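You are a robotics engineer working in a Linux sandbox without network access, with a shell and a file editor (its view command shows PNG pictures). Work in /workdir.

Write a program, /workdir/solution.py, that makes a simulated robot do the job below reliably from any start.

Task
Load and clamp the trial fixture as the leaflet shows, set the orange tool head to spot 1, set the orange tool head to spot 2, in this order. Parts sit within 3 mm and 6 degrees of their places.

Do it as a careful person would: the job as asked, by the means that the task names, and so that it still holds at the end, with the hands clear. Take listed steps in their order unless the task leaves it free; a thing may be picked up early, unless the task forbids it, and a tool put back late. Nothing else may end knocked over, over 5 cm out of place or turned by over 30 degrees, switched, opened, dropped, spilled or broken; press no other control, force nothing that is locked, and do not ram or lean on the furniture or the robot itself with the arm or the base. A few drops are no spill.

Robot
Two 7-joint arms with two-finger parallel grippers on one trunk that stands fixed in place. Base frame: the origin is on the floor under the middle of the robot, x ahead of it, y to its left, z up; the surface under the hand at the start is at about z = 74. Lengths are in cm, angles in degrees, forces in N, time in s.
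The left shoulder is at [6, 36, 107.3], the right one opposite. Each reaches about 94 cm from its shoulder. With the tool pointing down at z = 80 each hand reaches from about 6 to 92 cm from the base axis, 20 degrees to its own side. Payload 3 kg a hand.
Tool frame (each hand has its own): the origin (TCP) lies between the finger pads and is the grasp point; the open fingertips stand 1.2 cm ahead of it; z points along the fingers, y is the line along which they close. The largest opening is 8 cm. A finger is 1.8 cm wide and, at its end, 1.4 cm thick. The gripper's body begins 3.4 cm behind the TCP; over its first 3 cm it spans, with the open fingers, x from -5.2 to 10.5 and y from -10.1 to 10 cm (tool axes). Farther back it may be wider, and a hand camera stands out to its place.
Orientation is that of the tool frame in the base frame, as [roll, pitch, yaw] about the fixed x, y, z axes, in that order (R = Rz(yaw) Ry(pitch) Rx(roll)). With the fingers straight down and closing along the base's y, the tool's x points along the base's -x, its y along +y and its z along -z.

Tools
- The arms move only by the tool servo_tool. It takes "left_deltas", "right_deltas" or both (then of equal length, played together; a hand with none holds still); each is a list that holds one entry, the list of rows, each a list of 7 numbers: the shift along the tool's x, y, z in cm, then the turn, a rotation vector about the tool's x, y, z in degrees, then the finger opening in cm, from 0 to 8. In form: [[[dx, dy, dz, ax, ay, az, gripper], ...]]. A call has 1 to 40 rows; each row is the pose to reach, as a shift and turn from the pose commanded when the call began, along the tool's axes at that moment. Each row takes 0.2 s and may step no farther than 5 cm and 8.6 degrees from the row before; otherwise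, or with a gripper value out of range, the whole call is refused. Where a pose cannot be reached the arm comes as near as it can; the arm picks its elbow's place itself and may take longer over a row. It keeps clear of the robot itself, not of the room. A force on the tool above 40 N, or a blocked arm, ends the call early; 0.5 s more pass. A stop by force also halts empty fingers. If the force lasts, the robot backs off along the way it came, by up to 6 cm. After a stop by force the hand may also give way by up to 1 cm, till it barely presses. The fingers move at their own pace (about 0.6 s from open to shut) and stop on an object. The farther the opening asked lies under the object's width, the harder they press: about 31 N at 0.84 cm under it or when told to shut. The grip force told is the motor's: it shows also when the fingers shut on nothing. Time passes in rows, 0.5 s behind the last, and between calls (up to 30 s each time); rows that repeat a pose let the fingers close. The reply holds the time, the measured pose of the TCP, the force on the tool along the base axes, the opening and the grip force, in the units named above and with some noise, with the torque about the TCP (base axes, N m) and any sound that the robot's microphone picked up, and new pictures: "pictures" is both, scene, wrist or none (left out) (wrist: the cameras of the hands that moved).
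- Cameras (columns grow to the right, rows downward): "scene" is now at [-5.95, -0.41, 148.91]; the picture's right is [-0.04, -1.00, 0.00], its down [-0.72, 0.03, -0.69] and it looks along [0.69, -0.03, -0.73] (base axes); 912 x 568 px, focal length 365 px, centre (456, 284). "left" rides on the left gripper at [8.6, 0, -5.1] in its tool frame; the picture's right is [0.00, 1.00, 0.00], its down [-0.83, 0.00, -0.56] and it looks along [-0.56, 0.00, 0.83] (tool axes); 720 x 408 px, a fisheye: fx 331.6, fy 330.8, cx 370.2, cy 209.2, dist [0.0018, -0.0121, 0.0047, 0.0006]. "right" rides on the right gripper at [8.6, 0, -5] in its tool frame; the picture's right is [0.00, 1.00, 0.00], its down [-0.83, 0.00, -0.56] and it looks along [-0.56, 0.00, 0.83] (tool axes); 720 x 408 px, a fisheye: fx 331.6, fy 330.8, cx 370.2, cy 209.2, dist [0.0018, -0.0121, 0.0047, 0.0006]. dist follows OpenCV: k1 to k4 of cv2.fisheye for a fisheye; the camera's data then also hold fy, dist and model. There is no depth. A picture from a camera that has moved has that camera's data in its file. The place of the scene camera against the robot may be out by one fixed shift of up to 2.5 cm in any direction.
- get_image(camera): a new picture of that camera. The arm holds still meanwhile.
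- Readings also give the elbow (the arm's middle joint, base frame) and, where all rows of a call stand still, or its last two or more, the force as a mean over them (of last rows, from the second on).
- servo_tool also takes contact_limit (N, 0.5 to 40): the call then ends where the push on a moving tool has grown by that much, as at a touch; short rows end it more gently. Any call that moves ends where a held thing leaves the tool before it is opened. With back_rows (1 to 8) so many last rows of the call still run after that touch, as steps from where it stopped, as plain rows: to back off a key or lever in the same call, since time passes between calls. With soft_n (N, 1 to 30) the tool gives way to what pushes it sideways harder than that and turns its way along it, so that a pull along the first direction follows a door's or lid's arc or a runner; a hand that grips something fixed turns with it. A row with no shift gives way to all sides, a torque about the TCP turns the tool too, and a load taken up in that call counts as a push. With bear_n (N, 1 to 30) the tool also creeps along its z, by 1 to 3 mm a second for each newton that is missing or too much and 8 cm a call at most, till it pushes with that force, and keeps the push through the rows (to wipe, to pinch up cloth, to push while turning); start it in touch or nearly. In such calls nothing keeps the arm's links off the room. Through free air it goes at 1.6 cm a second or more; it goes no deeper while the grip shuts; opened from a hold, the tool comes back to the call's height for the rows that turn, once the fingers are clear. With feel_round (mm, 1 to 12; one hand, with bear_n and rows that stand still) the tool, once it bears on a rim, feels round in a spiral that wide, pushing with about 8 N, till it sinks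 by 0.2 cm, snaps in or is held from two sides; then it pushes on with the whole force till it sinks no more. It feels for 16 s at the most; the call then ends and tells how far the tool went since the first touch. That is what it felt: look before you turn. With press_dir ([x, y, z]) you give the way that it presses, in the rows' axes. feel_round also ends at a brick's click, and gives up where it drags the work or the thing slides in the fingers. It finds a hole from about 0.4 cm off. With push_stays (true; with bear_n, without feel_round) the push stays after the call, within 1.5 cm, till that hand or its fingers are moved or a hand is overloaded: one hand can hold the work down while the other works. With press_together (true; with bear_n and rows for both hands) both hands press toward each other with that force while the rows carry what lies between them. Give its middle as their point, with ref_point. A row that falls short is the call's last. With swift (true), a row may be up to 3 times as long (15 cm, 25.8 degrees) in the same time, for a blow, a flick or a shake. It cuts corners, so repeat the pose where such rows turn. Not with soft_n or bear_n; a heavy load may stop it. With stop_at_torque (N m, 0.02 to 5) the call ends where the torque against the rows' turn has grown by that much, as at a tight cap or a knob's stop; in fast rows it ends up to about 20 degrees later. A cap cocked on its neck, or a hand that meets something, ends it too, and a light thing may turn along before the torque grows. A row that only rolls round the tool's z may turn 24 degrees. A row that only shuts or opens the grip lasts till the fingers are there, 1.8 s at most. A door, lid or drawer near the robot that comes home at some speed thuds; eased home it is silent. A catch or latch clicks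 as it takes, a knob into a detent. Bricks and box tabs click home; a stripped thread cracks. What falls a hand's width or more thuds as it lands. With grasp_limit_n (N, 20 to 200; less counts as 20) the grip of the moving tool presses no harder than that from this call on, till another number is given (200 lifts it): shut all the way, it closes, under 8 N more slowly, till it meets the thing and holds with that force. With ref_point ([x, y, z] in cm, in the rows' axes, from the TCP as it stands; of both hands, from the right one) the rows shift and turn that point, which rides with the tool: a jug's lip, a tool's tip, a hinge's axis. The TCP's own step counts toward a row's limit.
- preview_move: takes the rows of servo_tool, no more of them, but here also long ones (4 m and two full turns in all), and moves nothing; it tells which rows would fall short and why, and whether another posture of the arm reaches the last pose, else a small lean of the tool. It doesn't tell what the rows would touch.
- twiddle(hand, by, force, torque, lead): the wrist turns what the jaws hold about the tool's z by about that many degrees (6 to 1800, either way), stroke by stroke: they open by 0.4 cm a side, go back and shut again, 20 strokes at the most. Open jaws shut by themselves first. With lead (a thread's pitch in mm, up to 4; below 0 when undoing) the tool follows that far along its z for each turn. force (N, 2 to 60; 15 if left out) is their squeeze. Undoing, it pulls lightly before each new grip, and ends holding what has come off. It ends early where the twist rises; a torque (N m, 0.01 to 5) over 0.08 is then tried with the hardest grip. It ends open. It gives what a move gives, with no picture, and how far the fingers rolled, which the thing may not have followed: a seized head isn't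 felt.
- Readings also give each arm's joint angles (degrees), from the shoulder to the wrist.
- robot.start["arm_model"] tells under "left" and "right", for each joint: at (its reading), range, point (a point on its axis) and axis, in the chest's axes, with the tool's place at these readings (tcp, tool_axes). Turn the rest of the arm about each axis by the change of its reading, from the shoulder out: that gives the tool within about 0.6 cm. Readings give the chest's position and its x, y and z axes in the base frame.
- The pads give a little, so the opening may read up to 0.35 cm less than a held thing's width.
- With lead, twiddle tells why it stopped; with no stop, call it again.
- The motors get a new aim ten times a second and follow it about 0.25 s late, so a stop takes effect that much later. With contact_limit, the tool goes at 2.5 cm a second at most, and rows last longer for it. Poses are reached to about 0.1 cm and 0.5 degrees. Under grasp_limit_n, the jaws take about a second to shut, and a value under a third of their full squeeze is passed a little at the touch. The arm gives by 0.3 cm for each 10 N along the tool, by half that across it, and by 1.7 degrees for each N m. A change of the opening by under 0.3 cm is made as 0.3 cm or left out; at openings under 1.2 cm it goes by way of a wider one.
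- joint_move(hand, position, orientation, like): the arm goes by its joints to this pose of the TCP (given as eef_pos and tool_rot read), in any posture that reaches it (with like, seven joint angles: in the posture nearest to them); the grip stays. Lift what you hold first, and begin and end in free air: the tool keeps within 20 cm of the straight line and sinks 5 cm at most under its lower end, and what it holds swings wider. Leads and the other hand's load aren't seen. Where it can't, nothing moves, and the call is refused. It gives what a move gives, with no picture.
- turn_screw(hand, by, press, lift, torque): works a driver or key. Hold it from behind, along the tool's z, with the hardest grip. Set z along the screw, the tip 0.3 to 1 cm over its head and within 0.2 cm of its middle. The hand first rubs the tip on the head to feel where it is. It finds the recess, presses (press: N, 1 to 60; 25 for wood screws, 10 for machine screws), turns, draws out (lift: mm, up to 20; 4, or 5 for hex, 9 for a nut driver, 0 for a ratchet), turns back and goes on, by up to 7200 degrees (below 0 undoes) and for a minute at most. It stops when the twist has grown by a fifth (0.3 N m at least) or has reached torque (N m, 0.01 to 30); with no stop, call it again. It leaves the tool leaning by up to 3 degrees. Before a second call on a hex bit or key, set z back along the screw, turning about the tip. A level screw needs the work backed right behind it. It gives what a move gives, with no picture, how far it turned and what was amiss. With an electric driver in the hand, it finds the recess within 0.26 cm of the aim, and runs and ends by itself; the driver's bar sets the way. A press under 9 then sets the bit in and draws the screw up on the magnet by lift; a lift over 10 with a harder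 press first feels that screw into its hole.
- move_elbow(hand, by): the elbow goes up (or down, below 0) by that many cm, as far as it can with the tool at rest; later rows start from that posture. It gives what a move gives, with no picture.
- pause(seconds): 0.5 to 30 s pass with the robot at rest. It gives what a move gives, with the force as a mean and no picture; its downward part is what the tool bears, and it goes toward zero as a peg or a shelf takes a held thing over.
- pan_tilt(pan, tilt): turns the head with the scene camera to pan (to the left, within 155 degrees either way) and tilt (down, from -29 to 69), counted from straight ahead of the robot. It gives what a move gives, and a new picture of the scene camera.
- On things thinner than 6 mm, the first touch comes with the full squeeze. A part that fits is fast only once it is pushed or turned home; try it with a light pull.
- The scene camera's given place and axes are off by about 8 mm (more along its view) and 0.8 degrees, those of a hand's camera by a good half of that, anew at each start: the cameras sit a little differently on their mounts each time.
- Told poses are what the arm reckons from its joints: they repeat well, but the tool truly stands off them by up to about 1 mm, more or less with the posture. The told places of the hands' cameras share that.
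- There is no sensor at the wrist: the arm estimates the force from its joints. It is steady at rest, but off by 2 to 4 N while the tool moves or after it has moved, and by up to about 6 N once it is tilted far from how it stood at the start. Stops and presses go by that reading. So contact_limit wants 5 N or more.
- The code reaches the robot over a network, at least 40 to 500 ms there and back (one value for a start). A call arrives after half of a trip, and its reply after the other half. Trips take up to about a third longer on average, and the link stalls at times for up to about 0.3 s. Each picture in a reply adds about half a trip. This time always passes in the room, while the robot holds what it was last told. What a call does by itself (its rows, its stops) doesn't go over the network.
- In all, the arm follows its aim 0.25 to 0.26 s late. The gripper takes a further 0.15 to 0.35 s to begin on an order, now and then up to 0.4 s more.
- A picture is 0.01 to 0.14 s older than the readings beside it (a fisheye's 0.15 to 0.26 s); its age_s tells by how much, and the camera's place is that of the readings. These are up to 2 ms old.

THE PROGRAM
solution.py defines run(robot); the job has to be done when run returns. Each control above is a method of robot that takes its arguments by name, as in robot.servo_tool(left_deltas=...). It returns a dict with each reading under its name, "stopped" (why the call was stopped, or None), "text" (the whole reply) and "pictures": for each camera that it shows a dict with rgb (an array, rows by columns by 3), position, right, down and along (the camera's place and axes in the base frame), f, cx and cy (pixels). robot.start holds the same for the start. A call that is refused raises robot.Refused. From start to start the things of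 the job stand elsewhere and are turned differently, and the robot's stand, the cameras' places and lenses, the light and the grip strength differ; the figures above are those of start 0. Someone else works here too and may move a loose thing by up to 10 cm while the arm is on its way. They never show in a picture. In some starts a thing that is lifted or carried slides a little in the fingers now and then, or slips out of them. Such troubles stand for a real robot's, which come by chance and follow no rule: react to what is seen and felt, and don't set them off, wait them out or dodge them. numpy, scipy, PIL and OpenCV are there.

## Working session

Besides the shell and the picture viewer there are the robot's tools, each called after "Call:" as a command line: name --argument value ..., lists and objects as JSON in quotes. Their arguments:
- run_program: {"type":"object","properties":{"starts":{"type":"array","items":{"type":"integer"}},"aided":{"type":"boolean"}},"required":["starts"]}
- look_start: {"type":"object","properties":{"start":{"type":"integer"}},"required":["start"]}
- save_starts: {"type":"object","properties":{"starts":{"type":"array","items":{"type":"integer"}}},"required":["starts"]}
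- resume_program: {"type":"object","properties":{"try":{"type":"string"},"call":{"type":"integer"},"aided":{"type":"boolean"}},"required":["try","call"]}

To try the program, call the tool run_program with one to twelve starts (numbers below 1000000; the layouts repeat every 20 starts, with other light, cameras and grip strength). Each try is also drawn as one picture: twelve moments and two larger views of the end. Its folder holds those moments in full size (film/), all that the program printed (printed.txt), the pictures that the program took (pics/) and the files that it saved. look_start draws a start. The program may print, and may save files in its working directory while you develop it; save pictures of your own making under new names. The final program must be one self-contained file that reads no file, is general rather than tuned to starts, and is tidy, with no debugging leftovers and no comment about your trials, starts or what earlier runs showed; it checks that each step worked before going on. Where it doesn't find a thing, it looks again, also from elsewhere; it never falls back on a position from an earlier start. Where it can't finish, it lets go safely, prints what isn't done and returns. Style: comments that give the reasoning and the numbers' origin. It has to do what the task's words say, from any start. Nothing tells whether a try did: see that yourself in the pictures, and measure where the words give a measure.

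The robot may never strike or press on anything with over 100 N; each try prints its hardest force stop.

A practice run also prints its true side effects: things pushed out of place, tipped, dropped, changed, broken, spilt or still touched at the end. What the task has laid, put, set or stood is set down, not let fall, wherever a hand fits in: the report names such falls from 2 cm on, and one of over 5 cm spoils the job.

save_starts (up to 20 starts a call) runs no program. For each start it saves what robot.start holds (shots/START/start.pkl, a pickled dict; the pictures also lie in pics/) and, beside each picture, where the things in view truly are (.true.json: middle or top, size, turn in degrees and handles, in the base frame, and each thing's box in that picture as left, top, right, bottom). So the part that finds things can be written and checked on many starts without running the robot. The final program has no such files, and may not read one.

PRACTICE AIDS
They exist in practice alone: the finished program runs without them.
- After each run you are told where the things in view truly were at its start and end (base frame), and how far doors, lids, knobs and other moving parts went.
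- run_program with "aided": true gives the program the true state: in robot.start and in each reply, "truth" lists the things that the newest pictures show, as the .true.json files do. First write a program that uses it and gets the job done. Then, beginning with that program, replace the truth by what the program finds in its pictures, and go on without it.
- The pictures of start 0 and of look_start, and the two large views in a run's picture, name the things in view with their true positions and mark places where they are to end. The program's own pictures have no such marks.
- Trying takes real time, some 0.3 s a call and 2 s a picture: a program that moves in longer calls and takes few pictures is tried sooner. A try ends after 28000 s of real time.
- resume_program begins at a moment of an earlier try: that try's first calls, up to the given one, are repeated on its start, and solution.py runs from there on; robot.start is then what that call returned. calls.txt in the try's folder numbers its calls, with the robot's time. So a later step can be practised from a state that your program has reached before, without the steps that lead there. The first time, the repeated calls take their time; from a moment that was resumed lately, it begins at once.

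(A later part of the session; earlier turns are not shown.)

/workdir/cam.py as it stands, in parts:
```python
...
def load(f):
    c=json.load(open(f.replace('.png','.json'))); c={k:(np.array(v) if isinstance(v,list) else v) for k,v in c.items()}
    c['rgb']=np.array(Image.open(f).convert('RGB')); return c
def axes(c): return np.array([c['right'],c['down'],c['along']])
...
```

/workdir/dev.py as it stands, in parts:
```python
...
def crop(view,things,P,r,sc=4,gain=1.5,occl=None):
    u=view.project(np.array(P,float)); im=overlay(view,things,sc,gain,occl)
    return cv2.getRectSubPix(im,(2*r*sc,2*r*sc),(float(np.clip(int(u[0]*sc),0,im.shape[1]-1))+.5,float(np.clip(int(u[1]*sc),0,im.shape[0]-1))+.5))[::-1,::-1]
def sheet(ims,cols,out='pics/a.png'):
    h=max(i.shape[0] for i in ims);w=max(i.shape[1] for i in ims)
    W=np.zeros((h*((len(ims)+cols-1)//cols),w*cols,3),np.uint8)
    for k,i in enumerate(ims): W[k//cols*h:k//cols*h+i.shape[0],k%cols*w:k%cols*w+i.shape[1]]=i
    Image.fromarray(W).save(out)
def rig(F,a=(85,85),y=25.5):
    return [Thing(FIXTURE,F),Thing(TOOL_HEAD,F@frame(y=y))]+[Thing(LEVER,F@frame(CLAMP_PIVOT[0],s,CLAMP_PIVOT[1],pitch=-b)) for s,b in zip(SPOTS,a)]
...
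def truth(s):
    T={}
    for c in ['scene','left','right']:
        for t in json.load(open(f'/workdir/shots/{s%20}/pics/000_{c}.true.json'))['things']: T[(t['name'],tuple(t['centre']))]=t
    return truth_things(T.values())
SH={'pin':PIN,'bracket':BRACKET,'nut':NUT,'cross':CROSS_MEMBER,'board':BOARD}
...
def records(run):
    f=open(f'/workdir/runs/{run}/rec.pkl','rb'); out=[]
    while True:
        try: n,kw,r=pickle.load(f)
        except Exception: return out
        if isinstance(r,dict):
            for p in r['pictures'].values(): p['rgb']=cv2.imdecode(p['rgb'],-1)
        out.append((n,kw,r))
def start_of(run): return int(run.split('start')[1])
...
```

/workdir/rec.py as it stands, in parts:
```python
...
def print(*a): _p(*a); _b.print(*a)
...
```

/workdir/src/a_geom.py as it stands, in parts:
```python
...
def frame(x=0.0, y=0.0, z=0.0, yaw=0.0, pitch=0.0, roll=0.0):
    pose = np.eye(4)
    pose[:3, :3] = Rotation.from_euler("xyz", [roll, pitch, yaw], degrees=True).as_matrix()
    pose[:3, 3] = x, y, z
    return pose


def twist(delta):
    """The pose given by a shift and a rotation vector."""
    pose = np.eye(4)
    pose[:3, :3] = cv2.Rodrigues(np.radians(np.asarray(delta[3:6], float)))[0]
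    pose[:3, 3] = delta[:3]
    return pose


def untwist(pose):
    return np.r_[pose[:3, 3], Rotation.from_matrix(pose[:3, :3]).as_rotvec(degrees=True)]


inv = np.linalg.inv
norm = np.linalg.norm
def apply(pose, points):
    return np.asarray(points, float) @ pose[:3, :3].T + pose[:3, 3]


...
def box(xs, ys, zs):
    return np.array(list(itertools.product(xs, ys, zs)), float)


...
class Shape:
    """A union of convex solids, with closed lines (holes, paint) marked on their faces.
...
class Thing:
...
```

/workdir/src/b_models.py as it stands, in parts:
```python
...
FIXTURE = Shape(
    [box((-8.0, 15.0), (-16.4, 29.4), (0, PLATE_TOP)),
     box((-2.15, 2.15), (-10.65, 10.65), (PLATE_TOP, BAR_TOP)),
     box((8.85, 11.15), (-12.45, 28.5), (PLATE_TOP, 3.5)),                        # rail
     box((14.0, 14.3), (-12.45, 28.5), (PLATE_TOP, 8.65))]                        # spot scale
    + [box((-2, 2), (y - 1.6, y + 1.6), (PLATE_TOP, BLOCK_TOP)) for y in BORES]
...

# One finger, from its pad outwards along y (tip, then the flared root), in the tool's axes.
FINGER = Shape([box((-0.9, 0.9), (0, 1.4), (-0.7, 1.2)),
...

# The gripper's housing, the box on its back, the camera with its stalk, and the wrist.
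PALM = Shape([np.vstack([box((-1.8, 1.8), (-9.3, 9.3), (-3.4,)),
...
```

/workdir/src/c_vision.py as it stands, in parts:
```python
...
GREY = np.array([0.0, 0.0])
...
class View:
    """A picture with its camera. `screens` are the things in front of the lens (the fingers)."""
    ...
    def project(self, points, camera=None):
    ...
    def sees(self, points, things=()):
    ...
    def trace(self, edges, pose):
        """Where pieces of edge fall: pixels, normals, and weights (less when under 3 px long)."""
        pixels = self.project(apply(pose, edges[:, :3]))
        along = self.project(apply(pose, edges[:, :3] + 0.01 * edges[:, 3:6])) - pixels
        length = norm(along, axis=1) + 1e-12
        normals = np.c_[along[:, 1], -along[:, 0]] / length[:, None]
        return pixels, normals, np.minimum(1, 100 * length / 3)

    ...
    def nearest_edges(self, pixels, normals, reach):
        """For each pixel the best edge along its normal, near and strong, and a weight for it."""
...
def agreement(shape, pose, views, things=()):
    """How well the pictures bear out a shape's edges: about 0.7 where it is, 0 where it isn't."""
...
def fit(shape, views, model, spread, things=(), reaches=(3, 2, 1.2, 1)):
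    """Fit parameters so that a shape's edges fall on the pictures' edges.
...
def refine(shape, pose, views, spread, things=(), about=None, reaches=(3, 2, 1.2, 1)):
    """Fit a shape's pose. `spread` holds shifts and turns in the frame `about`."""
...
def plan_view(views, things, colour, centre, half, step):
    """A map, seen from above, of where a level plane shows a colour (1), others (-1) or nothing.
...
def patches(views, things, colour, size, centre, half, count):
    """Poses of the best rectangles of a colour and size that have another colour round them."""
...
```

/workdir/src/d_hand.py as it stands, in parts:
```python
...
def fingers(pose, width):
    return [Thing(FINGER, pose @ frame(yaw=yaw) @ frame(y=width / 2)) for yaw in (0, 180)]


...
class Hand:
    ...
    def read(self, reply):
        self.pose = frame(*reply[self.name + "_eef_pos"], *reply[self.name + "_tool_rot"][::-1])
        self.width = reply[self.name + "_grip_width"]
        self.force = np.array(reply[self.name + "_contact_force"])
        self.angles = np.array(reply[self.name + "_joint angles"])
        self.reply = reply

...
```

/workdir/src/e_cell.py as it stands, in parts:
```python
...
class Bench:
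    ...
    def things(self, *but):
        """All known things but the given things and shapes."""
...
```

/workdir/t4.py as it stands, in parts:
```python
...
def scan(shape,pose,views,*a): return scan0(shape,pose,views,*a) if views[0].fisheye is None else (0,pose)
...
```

View /workdir/pics/a.png

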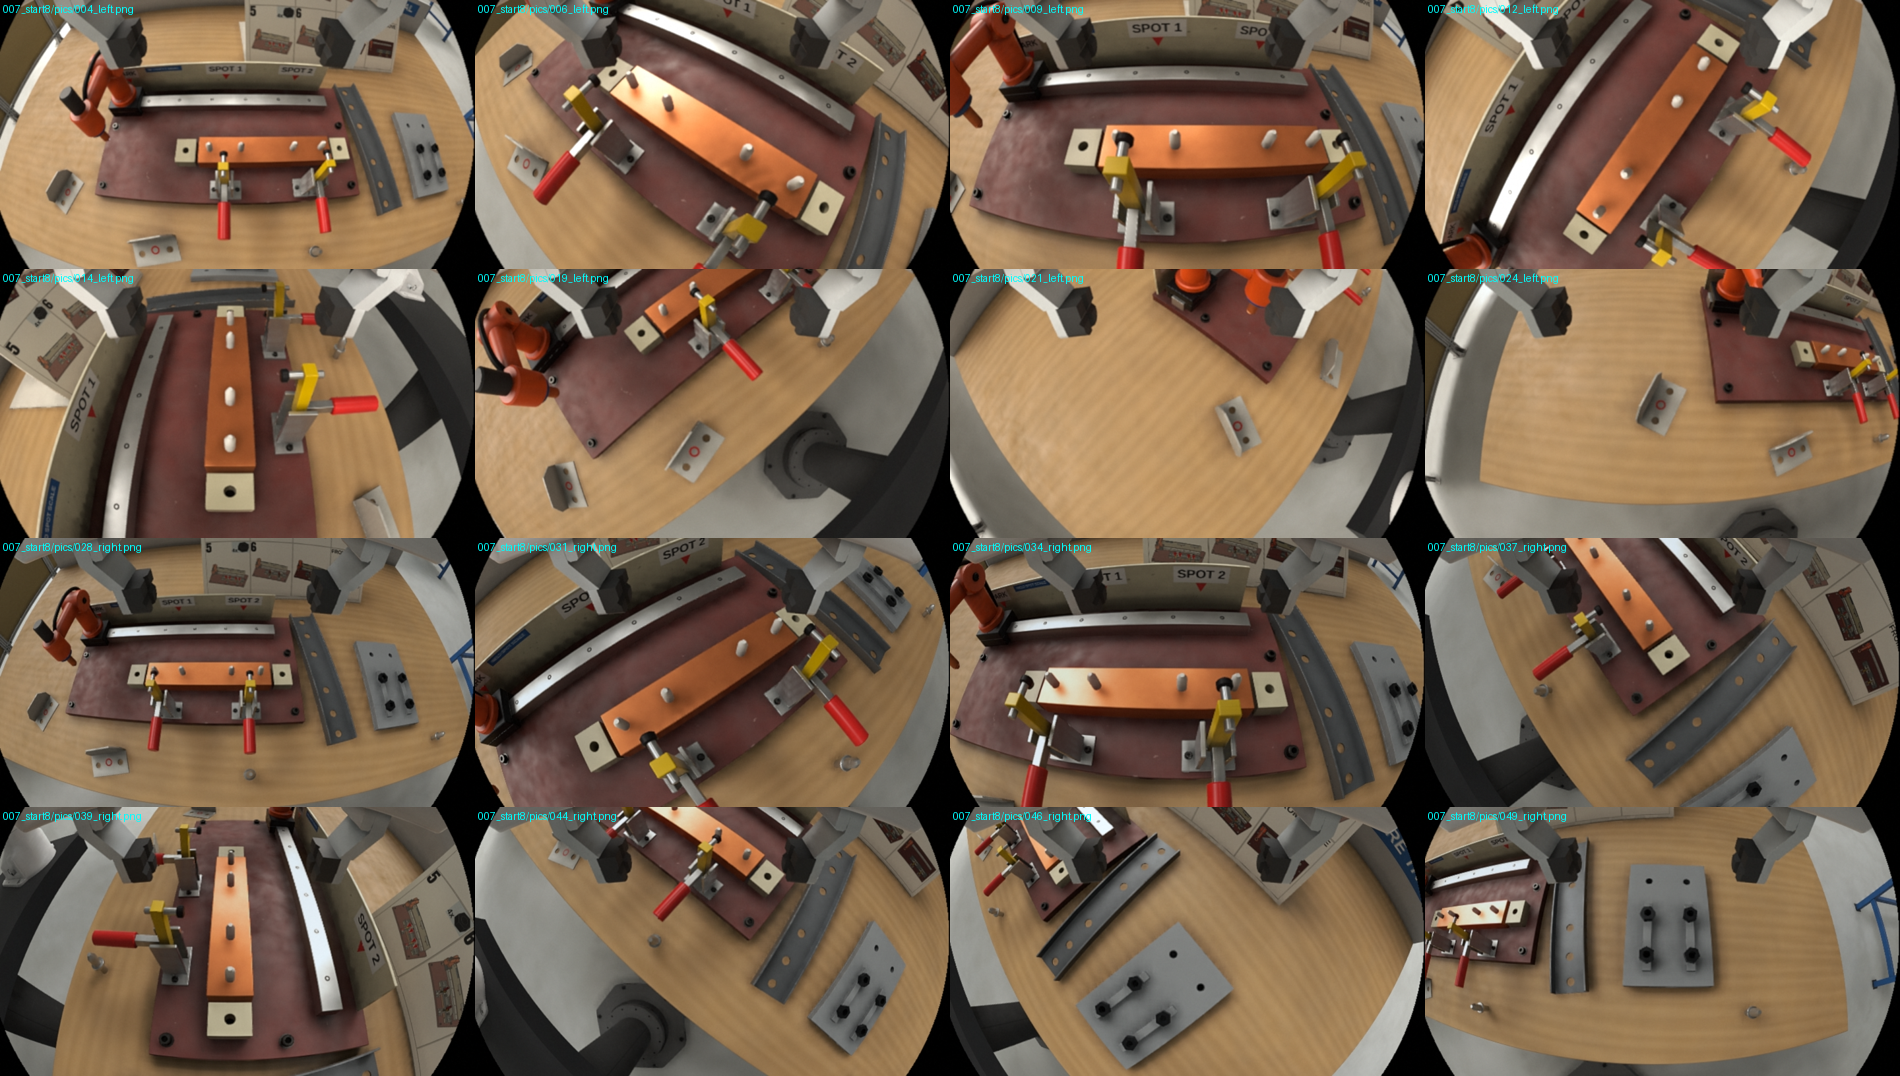

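```bash
cd /workdir; cat >> dev.py <<'EOF'
def toolpose(r,h): return frame(*r[h+'_eef_pos'],*r[h+'_tool_rot'][::-1])
RUNS7=[f'007_start{s}' for s in (2,4,6,8,11,14)]
EOF
cat > t6.py <<'EOF'
from dev import *
D={}
for run in RUNS7:
    R=records(run); F=truth(start_of(run))['F']
    for h in('left','right'):
        rs=[r for n,kw,r in R if kw.get('pictures') and h+'_deltas' in kw]
        T=[toolpose(r,h) for r in rs]; V=[View(r['pictures'][h],screens=fingers(t,8)) for r,t in zip(rs,T)]
        rel=np.array([untwist(inv(t)@v.told) for t,v in zip(T,V)])
        print(run,h,'told cam in tool',rel.mean(0),rel.std(0))
        model=lambda x:(F,[v.told@twist(x) for v in V[:5]])
        x=fit(FIXTURE,V[:5],model,[1]*6,rig(F)[1:],(8,8,5,3,2,1.2,1)); C=[]
        for v in V:
            c=v.told@twist(x); y=fit(FIXTURE,[v],lambda y:(F,[c@twist(y)]),[.15]*6,rig(F)[1:]); C.append(c@twist(y))
        a=np.array([untwist(inv(t)@c) for t,c in zip(T,C)])[:5];b=np.array([untwist(inv(v.told)@c) for v,c in zip(V,C)])[:5]
        print('    vs tool',a.mean(0),a.std(0),' vs told',b.std(0))
        D[run,h]=C
pickle.dump(D,open('poses7.pkl','wb'))
EOF
python t6.py
```

```text
007_start2 left told cam in tool [  8.56  -0.09  -4.99 -26.9  -26.76  87.  ] [0.06 0.05 0.04 0.05 0.09 0.04]
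    vs tool [  9.22   0.41  -5.04 -26.62 -26.59  88.1 ] [0.07 0.03 0.03 0.04 0.03 0.02]  vs told [0.03 0.02 0.04 0.1  0.06 0.03]
007_start2 right told cam in tool [  8.61   0.02  -5.15 -26.89 -26.85  87.02] [0.02 0.04 0.01 0.05 0.06 0.03]
    vs tool [  8.94   0.4   -5.28 -26.83 -26.53  86.78] [0.05 0.04 0.03 0.04 0.03 0.04]  vs told [0.08 0.04 0.05 0.05 0.09 0.03]
007_start4 left told cam in tool [  8.6   -0.07  -5.01 -26.84 -26.81  87.04] [0.05 0.03 0.01 0.04 0.04 0.02]
    vs tool [  8.55   0.02  -5.27 -26.79 -26.44  86.77] [0.02 0.02 0.04 0.06 0.04 0.02]  vs told [0.03 0.07 0.03 0.05 0.04 0.02]
007_start4 right told cam in tool [  8.6    0.01  -5.12 -26.79 -26.82  87.02] [0.02 0.03 0.02 0.05 0.04 0.04]
    vs tool [  8.11  -0.35  -4.31 -27.04 -26.38  86.66] [0.02 0.05 0.01 0.03 0.07 0.06]  vs told [0.02 0.01 0.01 0.02 0.03 0.02]
007_start6 left told cam in tool [  8.63  -0.07  -4.99 -26.83 -26.83  86.98] [0.04 0.02 0.01 0.02 0.04 0.02]
    vs tool [  8.42   0.12  -4.81 -27.53 -26.72  86.58] [0.05 0.04 0.06 0.04 0.06 0.02]  vs told [0.05 0.1  0.03 0.04 0.03 0.02]
007_start6 right told cam in tool [  8.61  -0.01  -5.12 -26.8  -26.81  87.01] [0.03 0.03 0.02 0.04 0.05 0.03]
    vs tool [  8.98  -0.02  -5.5  -26.65 -26.31  87.08] [0.04 0.02 0.02 0.   0.06 0.04]  vs told [0.03 0.04 0.05 0.04 0.03 0.01]
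007_start8 left told cam in tool [  8.54  -0.02  -5.   -26.81 -26.88  87.09] [0.03 0.05 0.03 0.06 0.03 0.02]
    vs tool [  7.92  -0.08  -4.33 -27.14 -26.54  87.  ] [0.04 0.02 0.05 0.03 0.08 0.03]  vs told [0.07 0.04 0.07 0.04 0.1  0.02]
007_start8 right told cam in tool [  8.63   0.03  -5.12 -26.75 -26.86  87.09] [0.03 0.03 0.01 0.05 0.04 0.05]
    vs tool [  8.62   0.03  -5.58 -27.06 -26.83  86.84] [0.02 0.03 0.02 0.02 0.04 0.03]  vs told [0.02 0.04 0.02 0.05 0.04 0.01]
007_start11 left told cam in tool [  8.66   0.05  -4.97 -26.88 -26.84  87.09] [0.04 0.06 0.02 0.05 0.07 0.03]
    vs tool [  8.64   0.11  -5.45 -27.41 -26.47  87.07] [0.05 0.05 0.05 0.04 0.08 0.06]  vs told [0.03 0.03 0.06 0.1  0.08 0.07]
007_start11 right told cam in tool [  8.66  -0.03  -5.12 -26.84 -26.89  87.11] [0.03 0.01 0.02 0.07 0.05 0.03]
    vs tool [  8.47   0.01  -4.61 -27.42 -26.53  86.63] [0.04 0.02 0.03 0.03 0.03 0.03]  vs told [0.02 0.06 0.03 0.03 0.06 0.03]
007_start14 left told cam in tool [  8.61   0.09  -4.98 -26.82 -26.77  87.03] [0.06 0.02 0.02 0.05 0.02 0.02]
    vs tool [  9.12   0.31  -5.7  -26.89 -26.89  86.96] [0.03 0.02 0.05 0.06 0.07 0.04]  vs told [0.02 0.04 0.06 0.06 0.03 0.03]
007_start14 right told cam in tool [  8.68  -0.    -5.11 -26.83 -26.78  87.  ] [0.02 0.04 0.02 0.03 0.04 0.02]
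    vs tool [  9.5   -0.31  -5.63 -26.67 -27.39  86.91] [0.06 0.04 0.04 0.04 0.04 0.02]  vs told [0.04 0.08 0.01 0.02 0.04 0.01]
```

```bash
cd /workdir; cat >> dev.py <<'EOF'
def views7(run,h):
    R=records(run); C=pickle.load(open('/workdir/poses7.pkl','rb'))[run,h]
    rs=[r for n,kw,r in R if kw.get('pictures') and h+'_deltas' in kw]
    T=[toolpose(r,h) for r in rs]; eye=twist(np.mean([untwist(inv(t)@c) for t,c in zip(T,C)][:5],0))
    V=[]
    for r,t in zip(rs,T):
        v=View(r['pictures'][h]); v.screens=fingers(t,8); v.pose=t@eye; v.tool=t; V.append(v)
    return V,eye
EOF
cat > t7.py <<'EOF'
from dev import *
ims=[]
for run,h in (('007_start4','right'),('007_start14','left'),('007_start11','right')):
    V,eye=views7(run,h); v=V[0]; v.image=np.mean([w.image for w in V],0)
    for s in (1,-1):
        ims.append(crop(v,[],apply(v.tool,[0,s*4.8,-.6]),58,4,2.2)); ims.append(crop(v,v.screens,apply(v.tool,[0,s*4.8,-.6]),58,4,2.2))
sheet(ims,4)
EOF
python t7.py
```

```text
(no output)
```

View /workdir/pics/a.png

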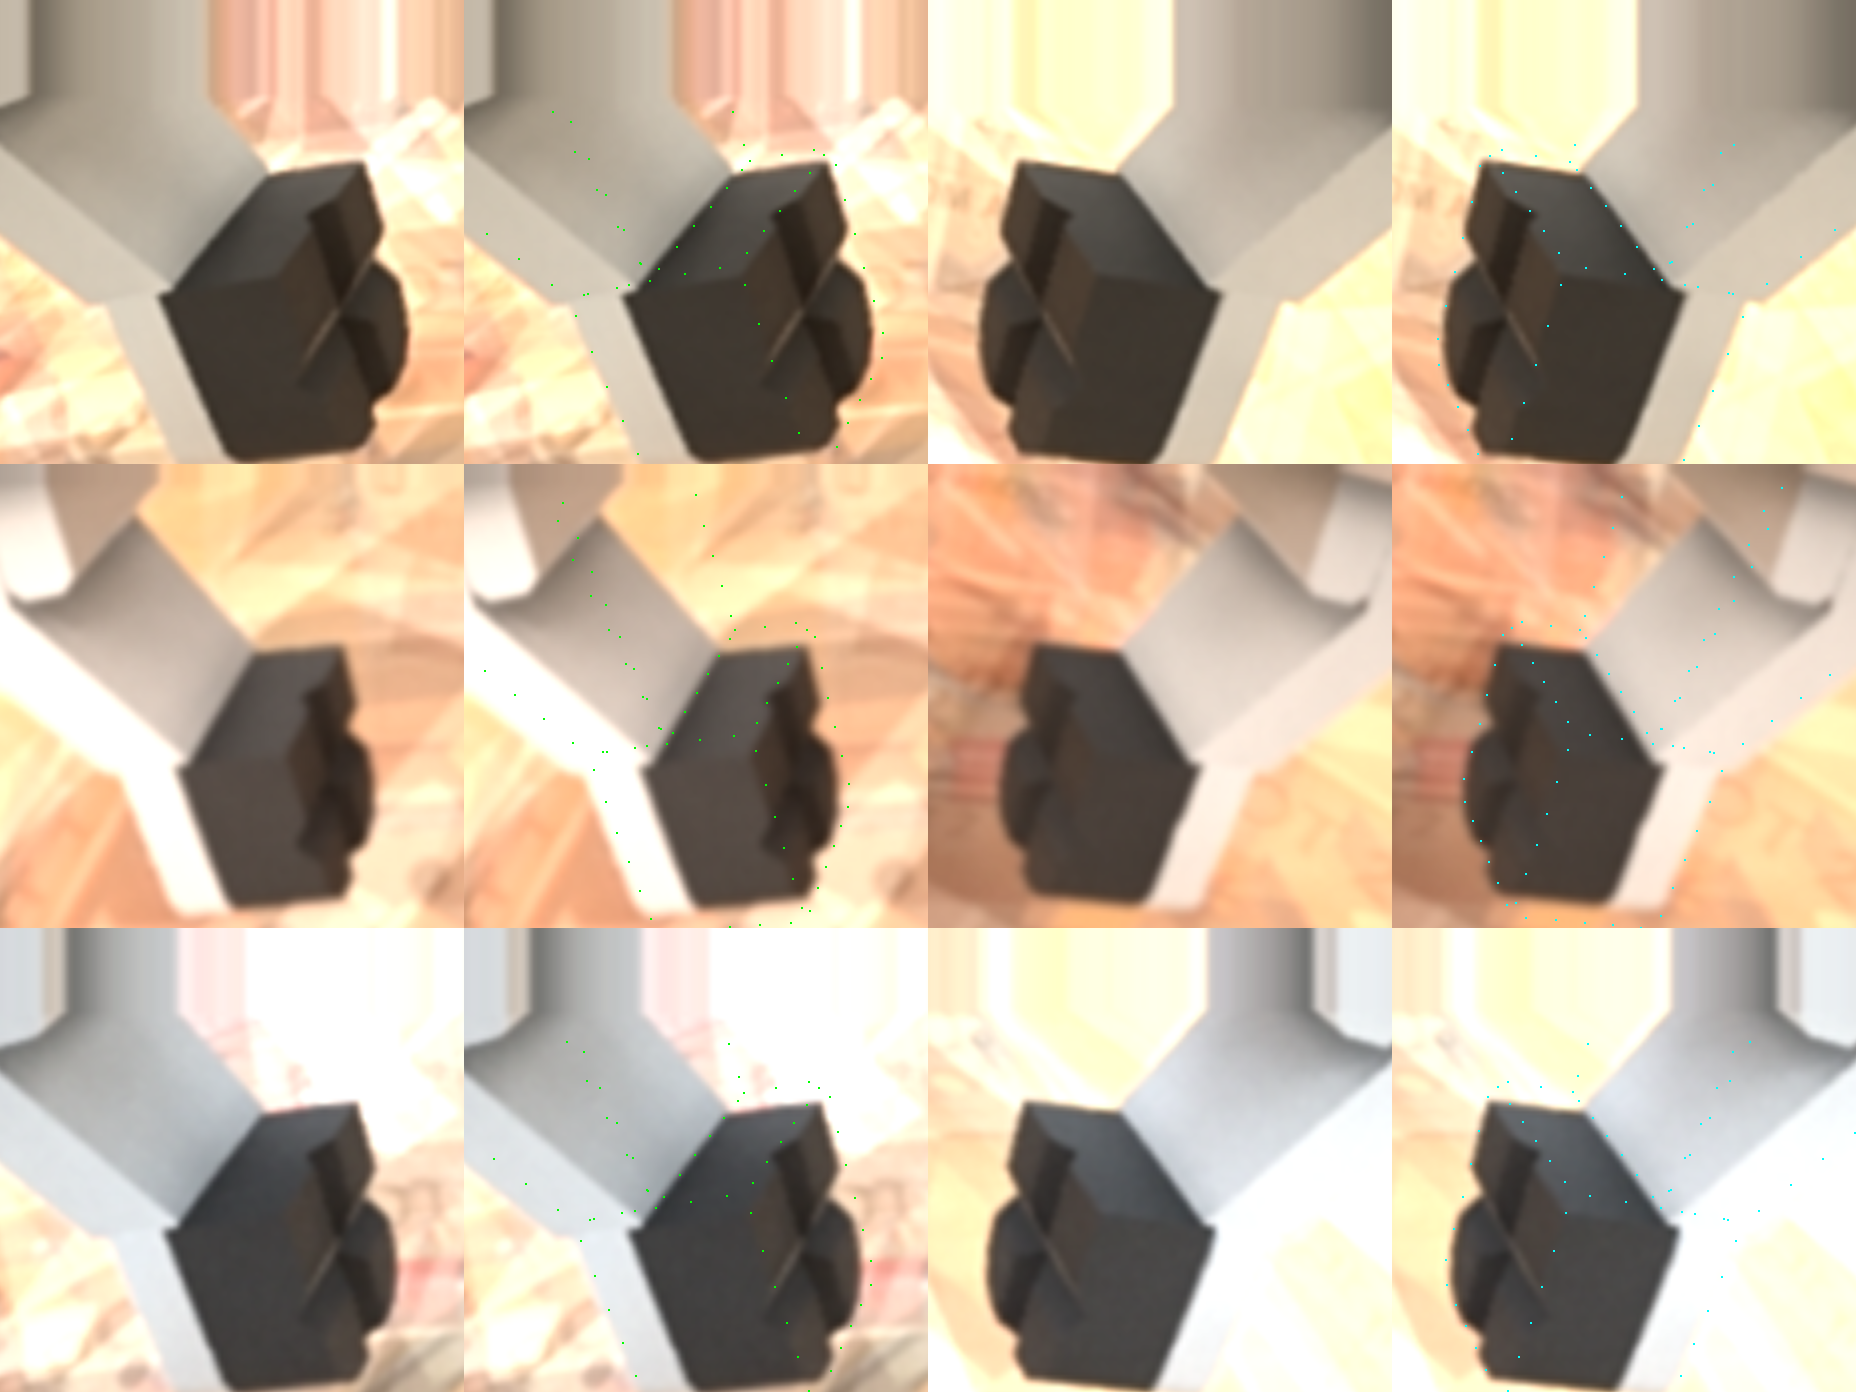

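```bash
cd /workdir; cat > t8.py <<'EOF'
from dev import *
from scipy.optimize import least_squares
S=[]
for run in RUNS7:
    for h in('left','right'):
        V,eye=views7(run,h); v=V[0]; v.image=np.mean([w.image for w in V],0); v.pose=eye; S.append(v)
pickle.dump(S,open('fing.pkl','wb')) if 0 else None
def segs(p):
    hx,y1,z0,z1,y2,z2,hw=p; out=[]
    for s in(1,-1):
        L=[((-hx,.3,z0),(-hx,.8,z0)),((-hx+.15,y1,z0),(hx-.2,y1,z0)),((hx,y1,z0+.15),(hx,y1,z1-.15)),((hx,.3,z1),(hx,.8,z1)),((hx,.3,z0),(hx,.8,z0)),((hw,y2,z0+.3),(hw,y2,z1-.2))]
        for a,b in L:
            a,b=np.array(a),np.array(b); P=np.linspace(a,b,6); P[:,1]=s*(P[:,1]+4); d=(b-a)*[1,s,1]/6
            out.append(np.c_[P,np.tile(d,(6,1))])
    return np.vstack(out)
x=np.r_[[.87,.95,-.65,1.1,1.4,1.05,.8],np.zeros(36)]
for reach in(5,3,2,1.5,1):
    M=[]
    for k,v in enumerate(S):
        px,n,w=v.trace(segs(x[:7]),frame(*x[7+3*k:10+3*k])); f,c=v.nearest_edges(px,n,reach); c.reshape(2,6,6)[:,4:]*=.1; M.append((f,n,c))
    def res(x,raw=0):
        r=[((v.project(segs(x[:7])[:,:3]+x[7+3*k:10+3*k])-f)*n).sum(1)*(1 if raw else c) for k,(v,(f,n,c)) in enumerate(zip(S,M))]
        return np.array(r) if raw else np.r_[np.concatenate(r),x[7:]/.08*.3,(x[6]-x[0]+.03)*100,x[5]-1]
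    x=least_squares(res,x,loss='soft_l1',f_scale=.5).x
np.set_printoptions(precision=3)
print(x[:7]);print(x[7:].reshape(-1,3));print(res(x,1).reshape(12,12,6).mean(2).round(2))
EOF
python t8.py
```

```text
[ 0.956  0.895 -0.469  0.938  1.407  1.     0.926]
[[ 0.01  -0.039 -0.002]
 [ 0.013  0.056  0.035]
 [-0.013 -0.015  0.006]
 [ 0.022  0.023 -0.121]
 [ 0.002  0.026 -0.057]
 [-0.031  0.025  0.032]
 [ 0.03  -0.034  0.092]
 [-0.028  0.018 -0.02 ]
 [-0.016  0.041  0.105]
 [ 0.048  0.03  -0.055]
 [-0.002  0.059  0.012]
 [-0.013 -0.025 -0.028]]
[[ 0.36 -0.1  -0.02 -0.25  1.55  0.03 -0.24 -0.09  0.2   0.44 -1.76  0.19]
 [-0.18 -0.25  0.23  0.    1.76 -0.13 -0.01 -0.1   0.02 -0.27 -0.59  0.14]
 [ 0.14  0.08 -0.05  0.31  1.24  0.61  0.2   0.21 -0.19  0.12 -0.7  -0.32]
 [ 0.31  0.29 -0.37 -0.88  0.65 -0.85 -0.2  -0.18  0.27  0.51 -2.    0.8 ]
 [-0.16  0.05 -0.01 -0.15  0.59  0.54  0.04 -0.14  0.08 -0.21  0.45  0.07]
 [-0.04 -0.12  0.16  0.14  0.72  0.33  0.28  0.08 -0.14 -0.42  0.2   0.03]
 [ 0.07  0.44 -0.22  0.27 -0.24  0.02  0.4   0.13 -0.13  0.15 -0.57 -0.08]
 [-0.06 -0.22  0.19  0.01  1.85 -0.03 -0.11  0.08 -0.07 -0.25 -0.98 -0.33]
 [-0.24 -0.07  0.17  0.44  1.29  0.51  0.18  0.13 -0.21 -0.24  0.84 -0.29]
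 [ 0.24  0.07 -0.16 -0.58  1.04 -0.53 -0.19 -0.13  0.22  0.23 -1.55  0.7 ]
 [ 0.   -0.12  0.15  0.26  0.89  0.51  0.14  0.12 -0.14 -0.09 -0.42 -0.36]
 [-0.07 -0.13  0.09 -0.12  1.95 -0.53 -0.21  0.19 -0.14 -0.23 -1.34  0.41]]
```

```bash
cd /workdir; sed -i 's/(x\[6\]-x\[0\]+.03)\*100/(x[0]-.88)*100/' t8.py; cat >> t8.py <<'EOF'
for y0 in (.1,.17,.22):
  PADS=Shape([box((-.88,.88),(s*(4+y0),s*(4+x[1])),(x[2],x[3])) for s in(1,-1)],spacing=.15)
  d=np.array([refine(PADS,np.eye(4),[v],[.2,.2,.2,.01,.01,.01],reaches=(4,3,2,1.2,1))[:3,3] for v in S])-x[7:].reshape(-1,3)
  print(y0,d.mean(0),d.std(0))
EOF
python t8.py
```

```text
[ 0.95   0.876 -0.488  0.915  1.431  1.     0.857]
[[ 0.046 -0.038 -0.001]
 [ 0.048  0.057  0.035]
 [ 0.021 -0.015  0.005]
 [ 0.052  0.022 -0.117]
 [ 0.036  0.026 -0.055]
 [ 0.004  0.024  0.031]
 [ 0.061 -0.035  0.094]
 [ 0.007  0.018 -0.022]
 [ 0.019  0.042  0.103]
 [ 0.081  0.03  -0.052]
 [ 0.034  0.06   0.01 ]
 [ 0.024 -0.026 -0.029]]
[[ 0.38 -0.13 -0.01 -0.29  1.12 -0.13 -0.27 -0.07  0.19  0.43 -1.62  0.18]
 [-0.18 -0.28  0.25 -0.01  0.87 -0.17 -0.07 -0.08  0.02 -0.27 -0.47  0.08]
 [ 0.16  0.04 -0.02  0.27  1.57  0.59  0.17  0.23 -0.19  0.08 -1.14 -0.36]
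 [ 0.27  0.27 -0.33 -0.79  0.6  -0.64 -0.21 -0.14  0.23  0.58 -0.92  0.74]
 [-0.12  0.02  0.01 -0.13  0.88  0.52  0.04 -0.12  0.07 -0.21  0.07  0.1 ]
 [-0.03 -0.12  0.16  0.15  1.78  0.32  0.27  0.08 -0.14 -0.38 -0.15  0.1 ]
 [ 0.07  0.4  -0.21  0.38  0.04  0.14  0.39  0.15 -0.14  0.1  -0.33 -0.2 ]
 [-0.06 -0.24  0.2   0.04  1.71 -0.11 -0.13  0.08 -0.07 -0.23 -0.73 -0.44]
 [-0.21 -0.09  0.18  0.41  1.67  0.47  0.14  0.16 -0.23 -0.24  0.75 -0.31]
 [ 0.28  0.06 -0.15 -0.56  1.47 -0.43 -0.19 -0.11  0.2   0.23 -1.44  0.6 ]
 [-0.01 -0.13  0.16  0.27  0.8   0.43  0.08  0.15 -0.17 -0.09 -1.25 -0.35]
 [-0.06 -0.14  0.09 -0.13  2.01 -0.52 -0.25  0.21 -0.15 -0.22 -0.76  0.59]]
0.1 [ 0.063 -0.001 -0.001] [0.003 0.001 0.003]
0.17 [ 0.066 -0.    -0.002] [0.003 0.001 0.004]
0.22 [ 0.067 -0.    -0.002] [0.003 0.001 0.004]
```

```bash
cd /workdir; python - <<'EOF'
s=open('src/b_models.py').read()
i=s.index('# One finger');j=s.index("# The gripper's housing")
s=s[:i]+'''# The leaflet's stand: a card that leans back by 30 degrees.
LEAFLET = Shape([apply(frame(pitch=30), box((0, 0.2), (-21, 21), (0, 30.6)))], spacing=1.0)

# One finger, from its pad outwards along y (tip, then the flared root), in the tool's axes.
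FINGER = Shape([box((-0.92, 0.92), (0, 1.4), (-0.55, 1.2)),
                np.vstack([box((-0.92, 0.92), (0.8, 1.6), (-0.45,)),
                           box((-1.1, 1.1), (1.2, 2.7), (-1.8, -3.6))])])

# The black pads of the wide open fingers as the hand's camera sees them.
PADS = Shape([box((-0.955, 0.955), (4.17 * side, 4.895 * side), (-0.47, 0.94))
              for side in (-1, 1)], spacing=0.15)

'''+s[j:]
open('src/b_models.py','w').write(s)
EOF
cat > t9.py <<'EOF'
from dev import *
def best_of(shape,poses,views,things,span,step):
    return max((scan(shape,p,views,things,span,step) for p in poses),key=lambda a:a[0])[1]
def best_views(views,shape,pose,things,count=4):
    pts=apply(pose,shape.edges[::1+len(shape.edges)//25,:3])
    return sorted(views,key=lambda v:-v.sees(pts,things).mean()**2/norm(v.pose[:3,3]-pose[:3,3]))[:count]
LEVEL=[1,1,.03,.01,.01,10]
ims=[];FOUND={}
for run in RUNS7:
    V=views7(run,'left')[0]+views7(run,'right')[0]; t=truth(start_of(run)); F=t['F']; things=rig(F); C=apply(F,[3,0,0]); print(run)
    for k,size,h,n,turns in (('board',(20,12.4),1.8,1,[a+b for a in(0,180) for b in(-4,0,4)]),('cross',(5.6,29),.5,1,(-3,0,3)),('bracket',(4.3,7.6),.2,2,[a+b for a in(0,180) for b in range(-24,25,8)])):
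        t0=time.time(); sh=SH[k]; res=[]
        for p in patches(V,things,GREY,size,C+[0,0,h],62,n+4):
            p[2,3]=74; vs=best_views(V,sh,p,things)
            q=best_of(sh,[p@frame(yaw=a) for a in turns],vs,things,3,.3); q=refine(sh,q,vs,LEVEL,things); res.append((agreement(sh,q,vs,things),q))
        print(' ',k,[round(float(a),2) for a,_ in res],round(time.time()-t0,1),'s',end=' ')
        for a,q in sorted(res,key=lambda a:-a[0])[:n]:
            e=min((untwist(inv(g)@q) for g in t[k]),key=lambda e:norm(e[:3])); print(e[[0,1,2,5]],end=' '); things.append(Thing(sh,q))
        print()
    FOUND[run]=[(k,th.pose) for th in things for k in SH if SH[k] is th.shape]
    ims.append(cv2.resize((plan_view(V,rig(F),GREY,C,62,.3)[0][::-1,::-1][100:310]*127+128).astype(np.uint8),None,fx=2,fy=2)[...,None].repeat(3,2))
sheet(ims,2); pickle.dump(FOUND,open('found7.pkl','wb'))
EOF
python t9.py
```

```text
007_start2
  board [0.59, 0.17, 0.23, 0.16, 0.16] 1.6 s [ 0.05 -0.   -0.06 -0.49] 
  cross [0.3, 0.82, 0.29, 0.31, 0.29] 1.4 s [-0.01  0.   -0.17 -0.21] 
  bracket [0.77, 0.29, 0.34, 0.29, 0.26, 0.18] 2.2 s [-0.05  0.05 -0.03  0.1 ] [-25.    31.22  -0.01  41.65] 
007_start4
  board [0.61, 0.14, 0.19, 0.16, 0.12] 1.3 s [-0.01  0.08 -0.1  -0.13] 
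  cross [0.86, 0.23, 0.22, 0.86, 0.2] 1.1 s [  -0.02   -0.07   -0.12 -179.67] 
  bracket [0.2, 0.25, 0.3, 0.27, 0.76, 0.23] 2.0 s [-0.   -0.01 -0.    0.43] [ 40.72 -24.74   0.05 -95.33] 
007_start6
  board [0.62, 0.2, 0.1, 0.16, 0.31] 1.7 s [-0.01  0.01 -0.07 -0.4 ] 
  cross [0.36, 0.77, 0.38, 0.38, 0.3] 1.2 s [ 0.01 -0.02 -0.07  0.23] 
  bracket [0.17, 0.69, 0.16, 0.29, 0.33, 0.13] 2.2 s [ 0.01 -0.   -0.04  0.04] [-35.6  -35.8    0.    70.93] 
007_start8
  board [0.57, 0.15, 0.13, 0.27, 0.05] 1.7 s [-0.01 -0.02 -0.08  0.12] 
  cross [0.71, 0.3, 0.65, 0.69, 0.34] 1.3 s [  -0.04   -0.06   -0.06 -179.84] 
  bracket [0.77, 0.73, 0.18, 0.34, 0.16, 0.37] 1.9 s [ 0.05  0.02 -0.07  0.24] [ 0.01  0.   -0.08 -0.04] 
007_start11
  board [0.61, 0.19, 0.19, 0.18, 0.08] 1.3 s [-0.06 -0.01 -0.12 -0.34] 
  cross [0.81, 0.31, 0.82, 0.34, 0.2] 1.0 s [  0.02  -0.08  -0.09 179.63] 
  bracket [0.17, 0.23, 0.25, 0.13, 0.21, 0.27] 1.6 s [ 16.72  47.72  -0.01 173.2 ] [ 56.56 -13.96  -0.   -94.98] 
007_start14
  board [0.55, 0.12, 0.15, 0.16, 0.11] 1.4 s [ 0.01  0.06 -0.06  0.02] 
  cross [0.78, 0.41, 0.34, 0.76, 0.23] 1.3 s [  -0.1     0.     -0.1  -179.87] 
  bracket [0.3, 0.43, 0.29, 0.23, 0.22, 0.23] 2.3 s [ -2.88 -48.07   0.04 101.98] [  -4.5   -48.76   -0.01 -165.5 ] 
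```

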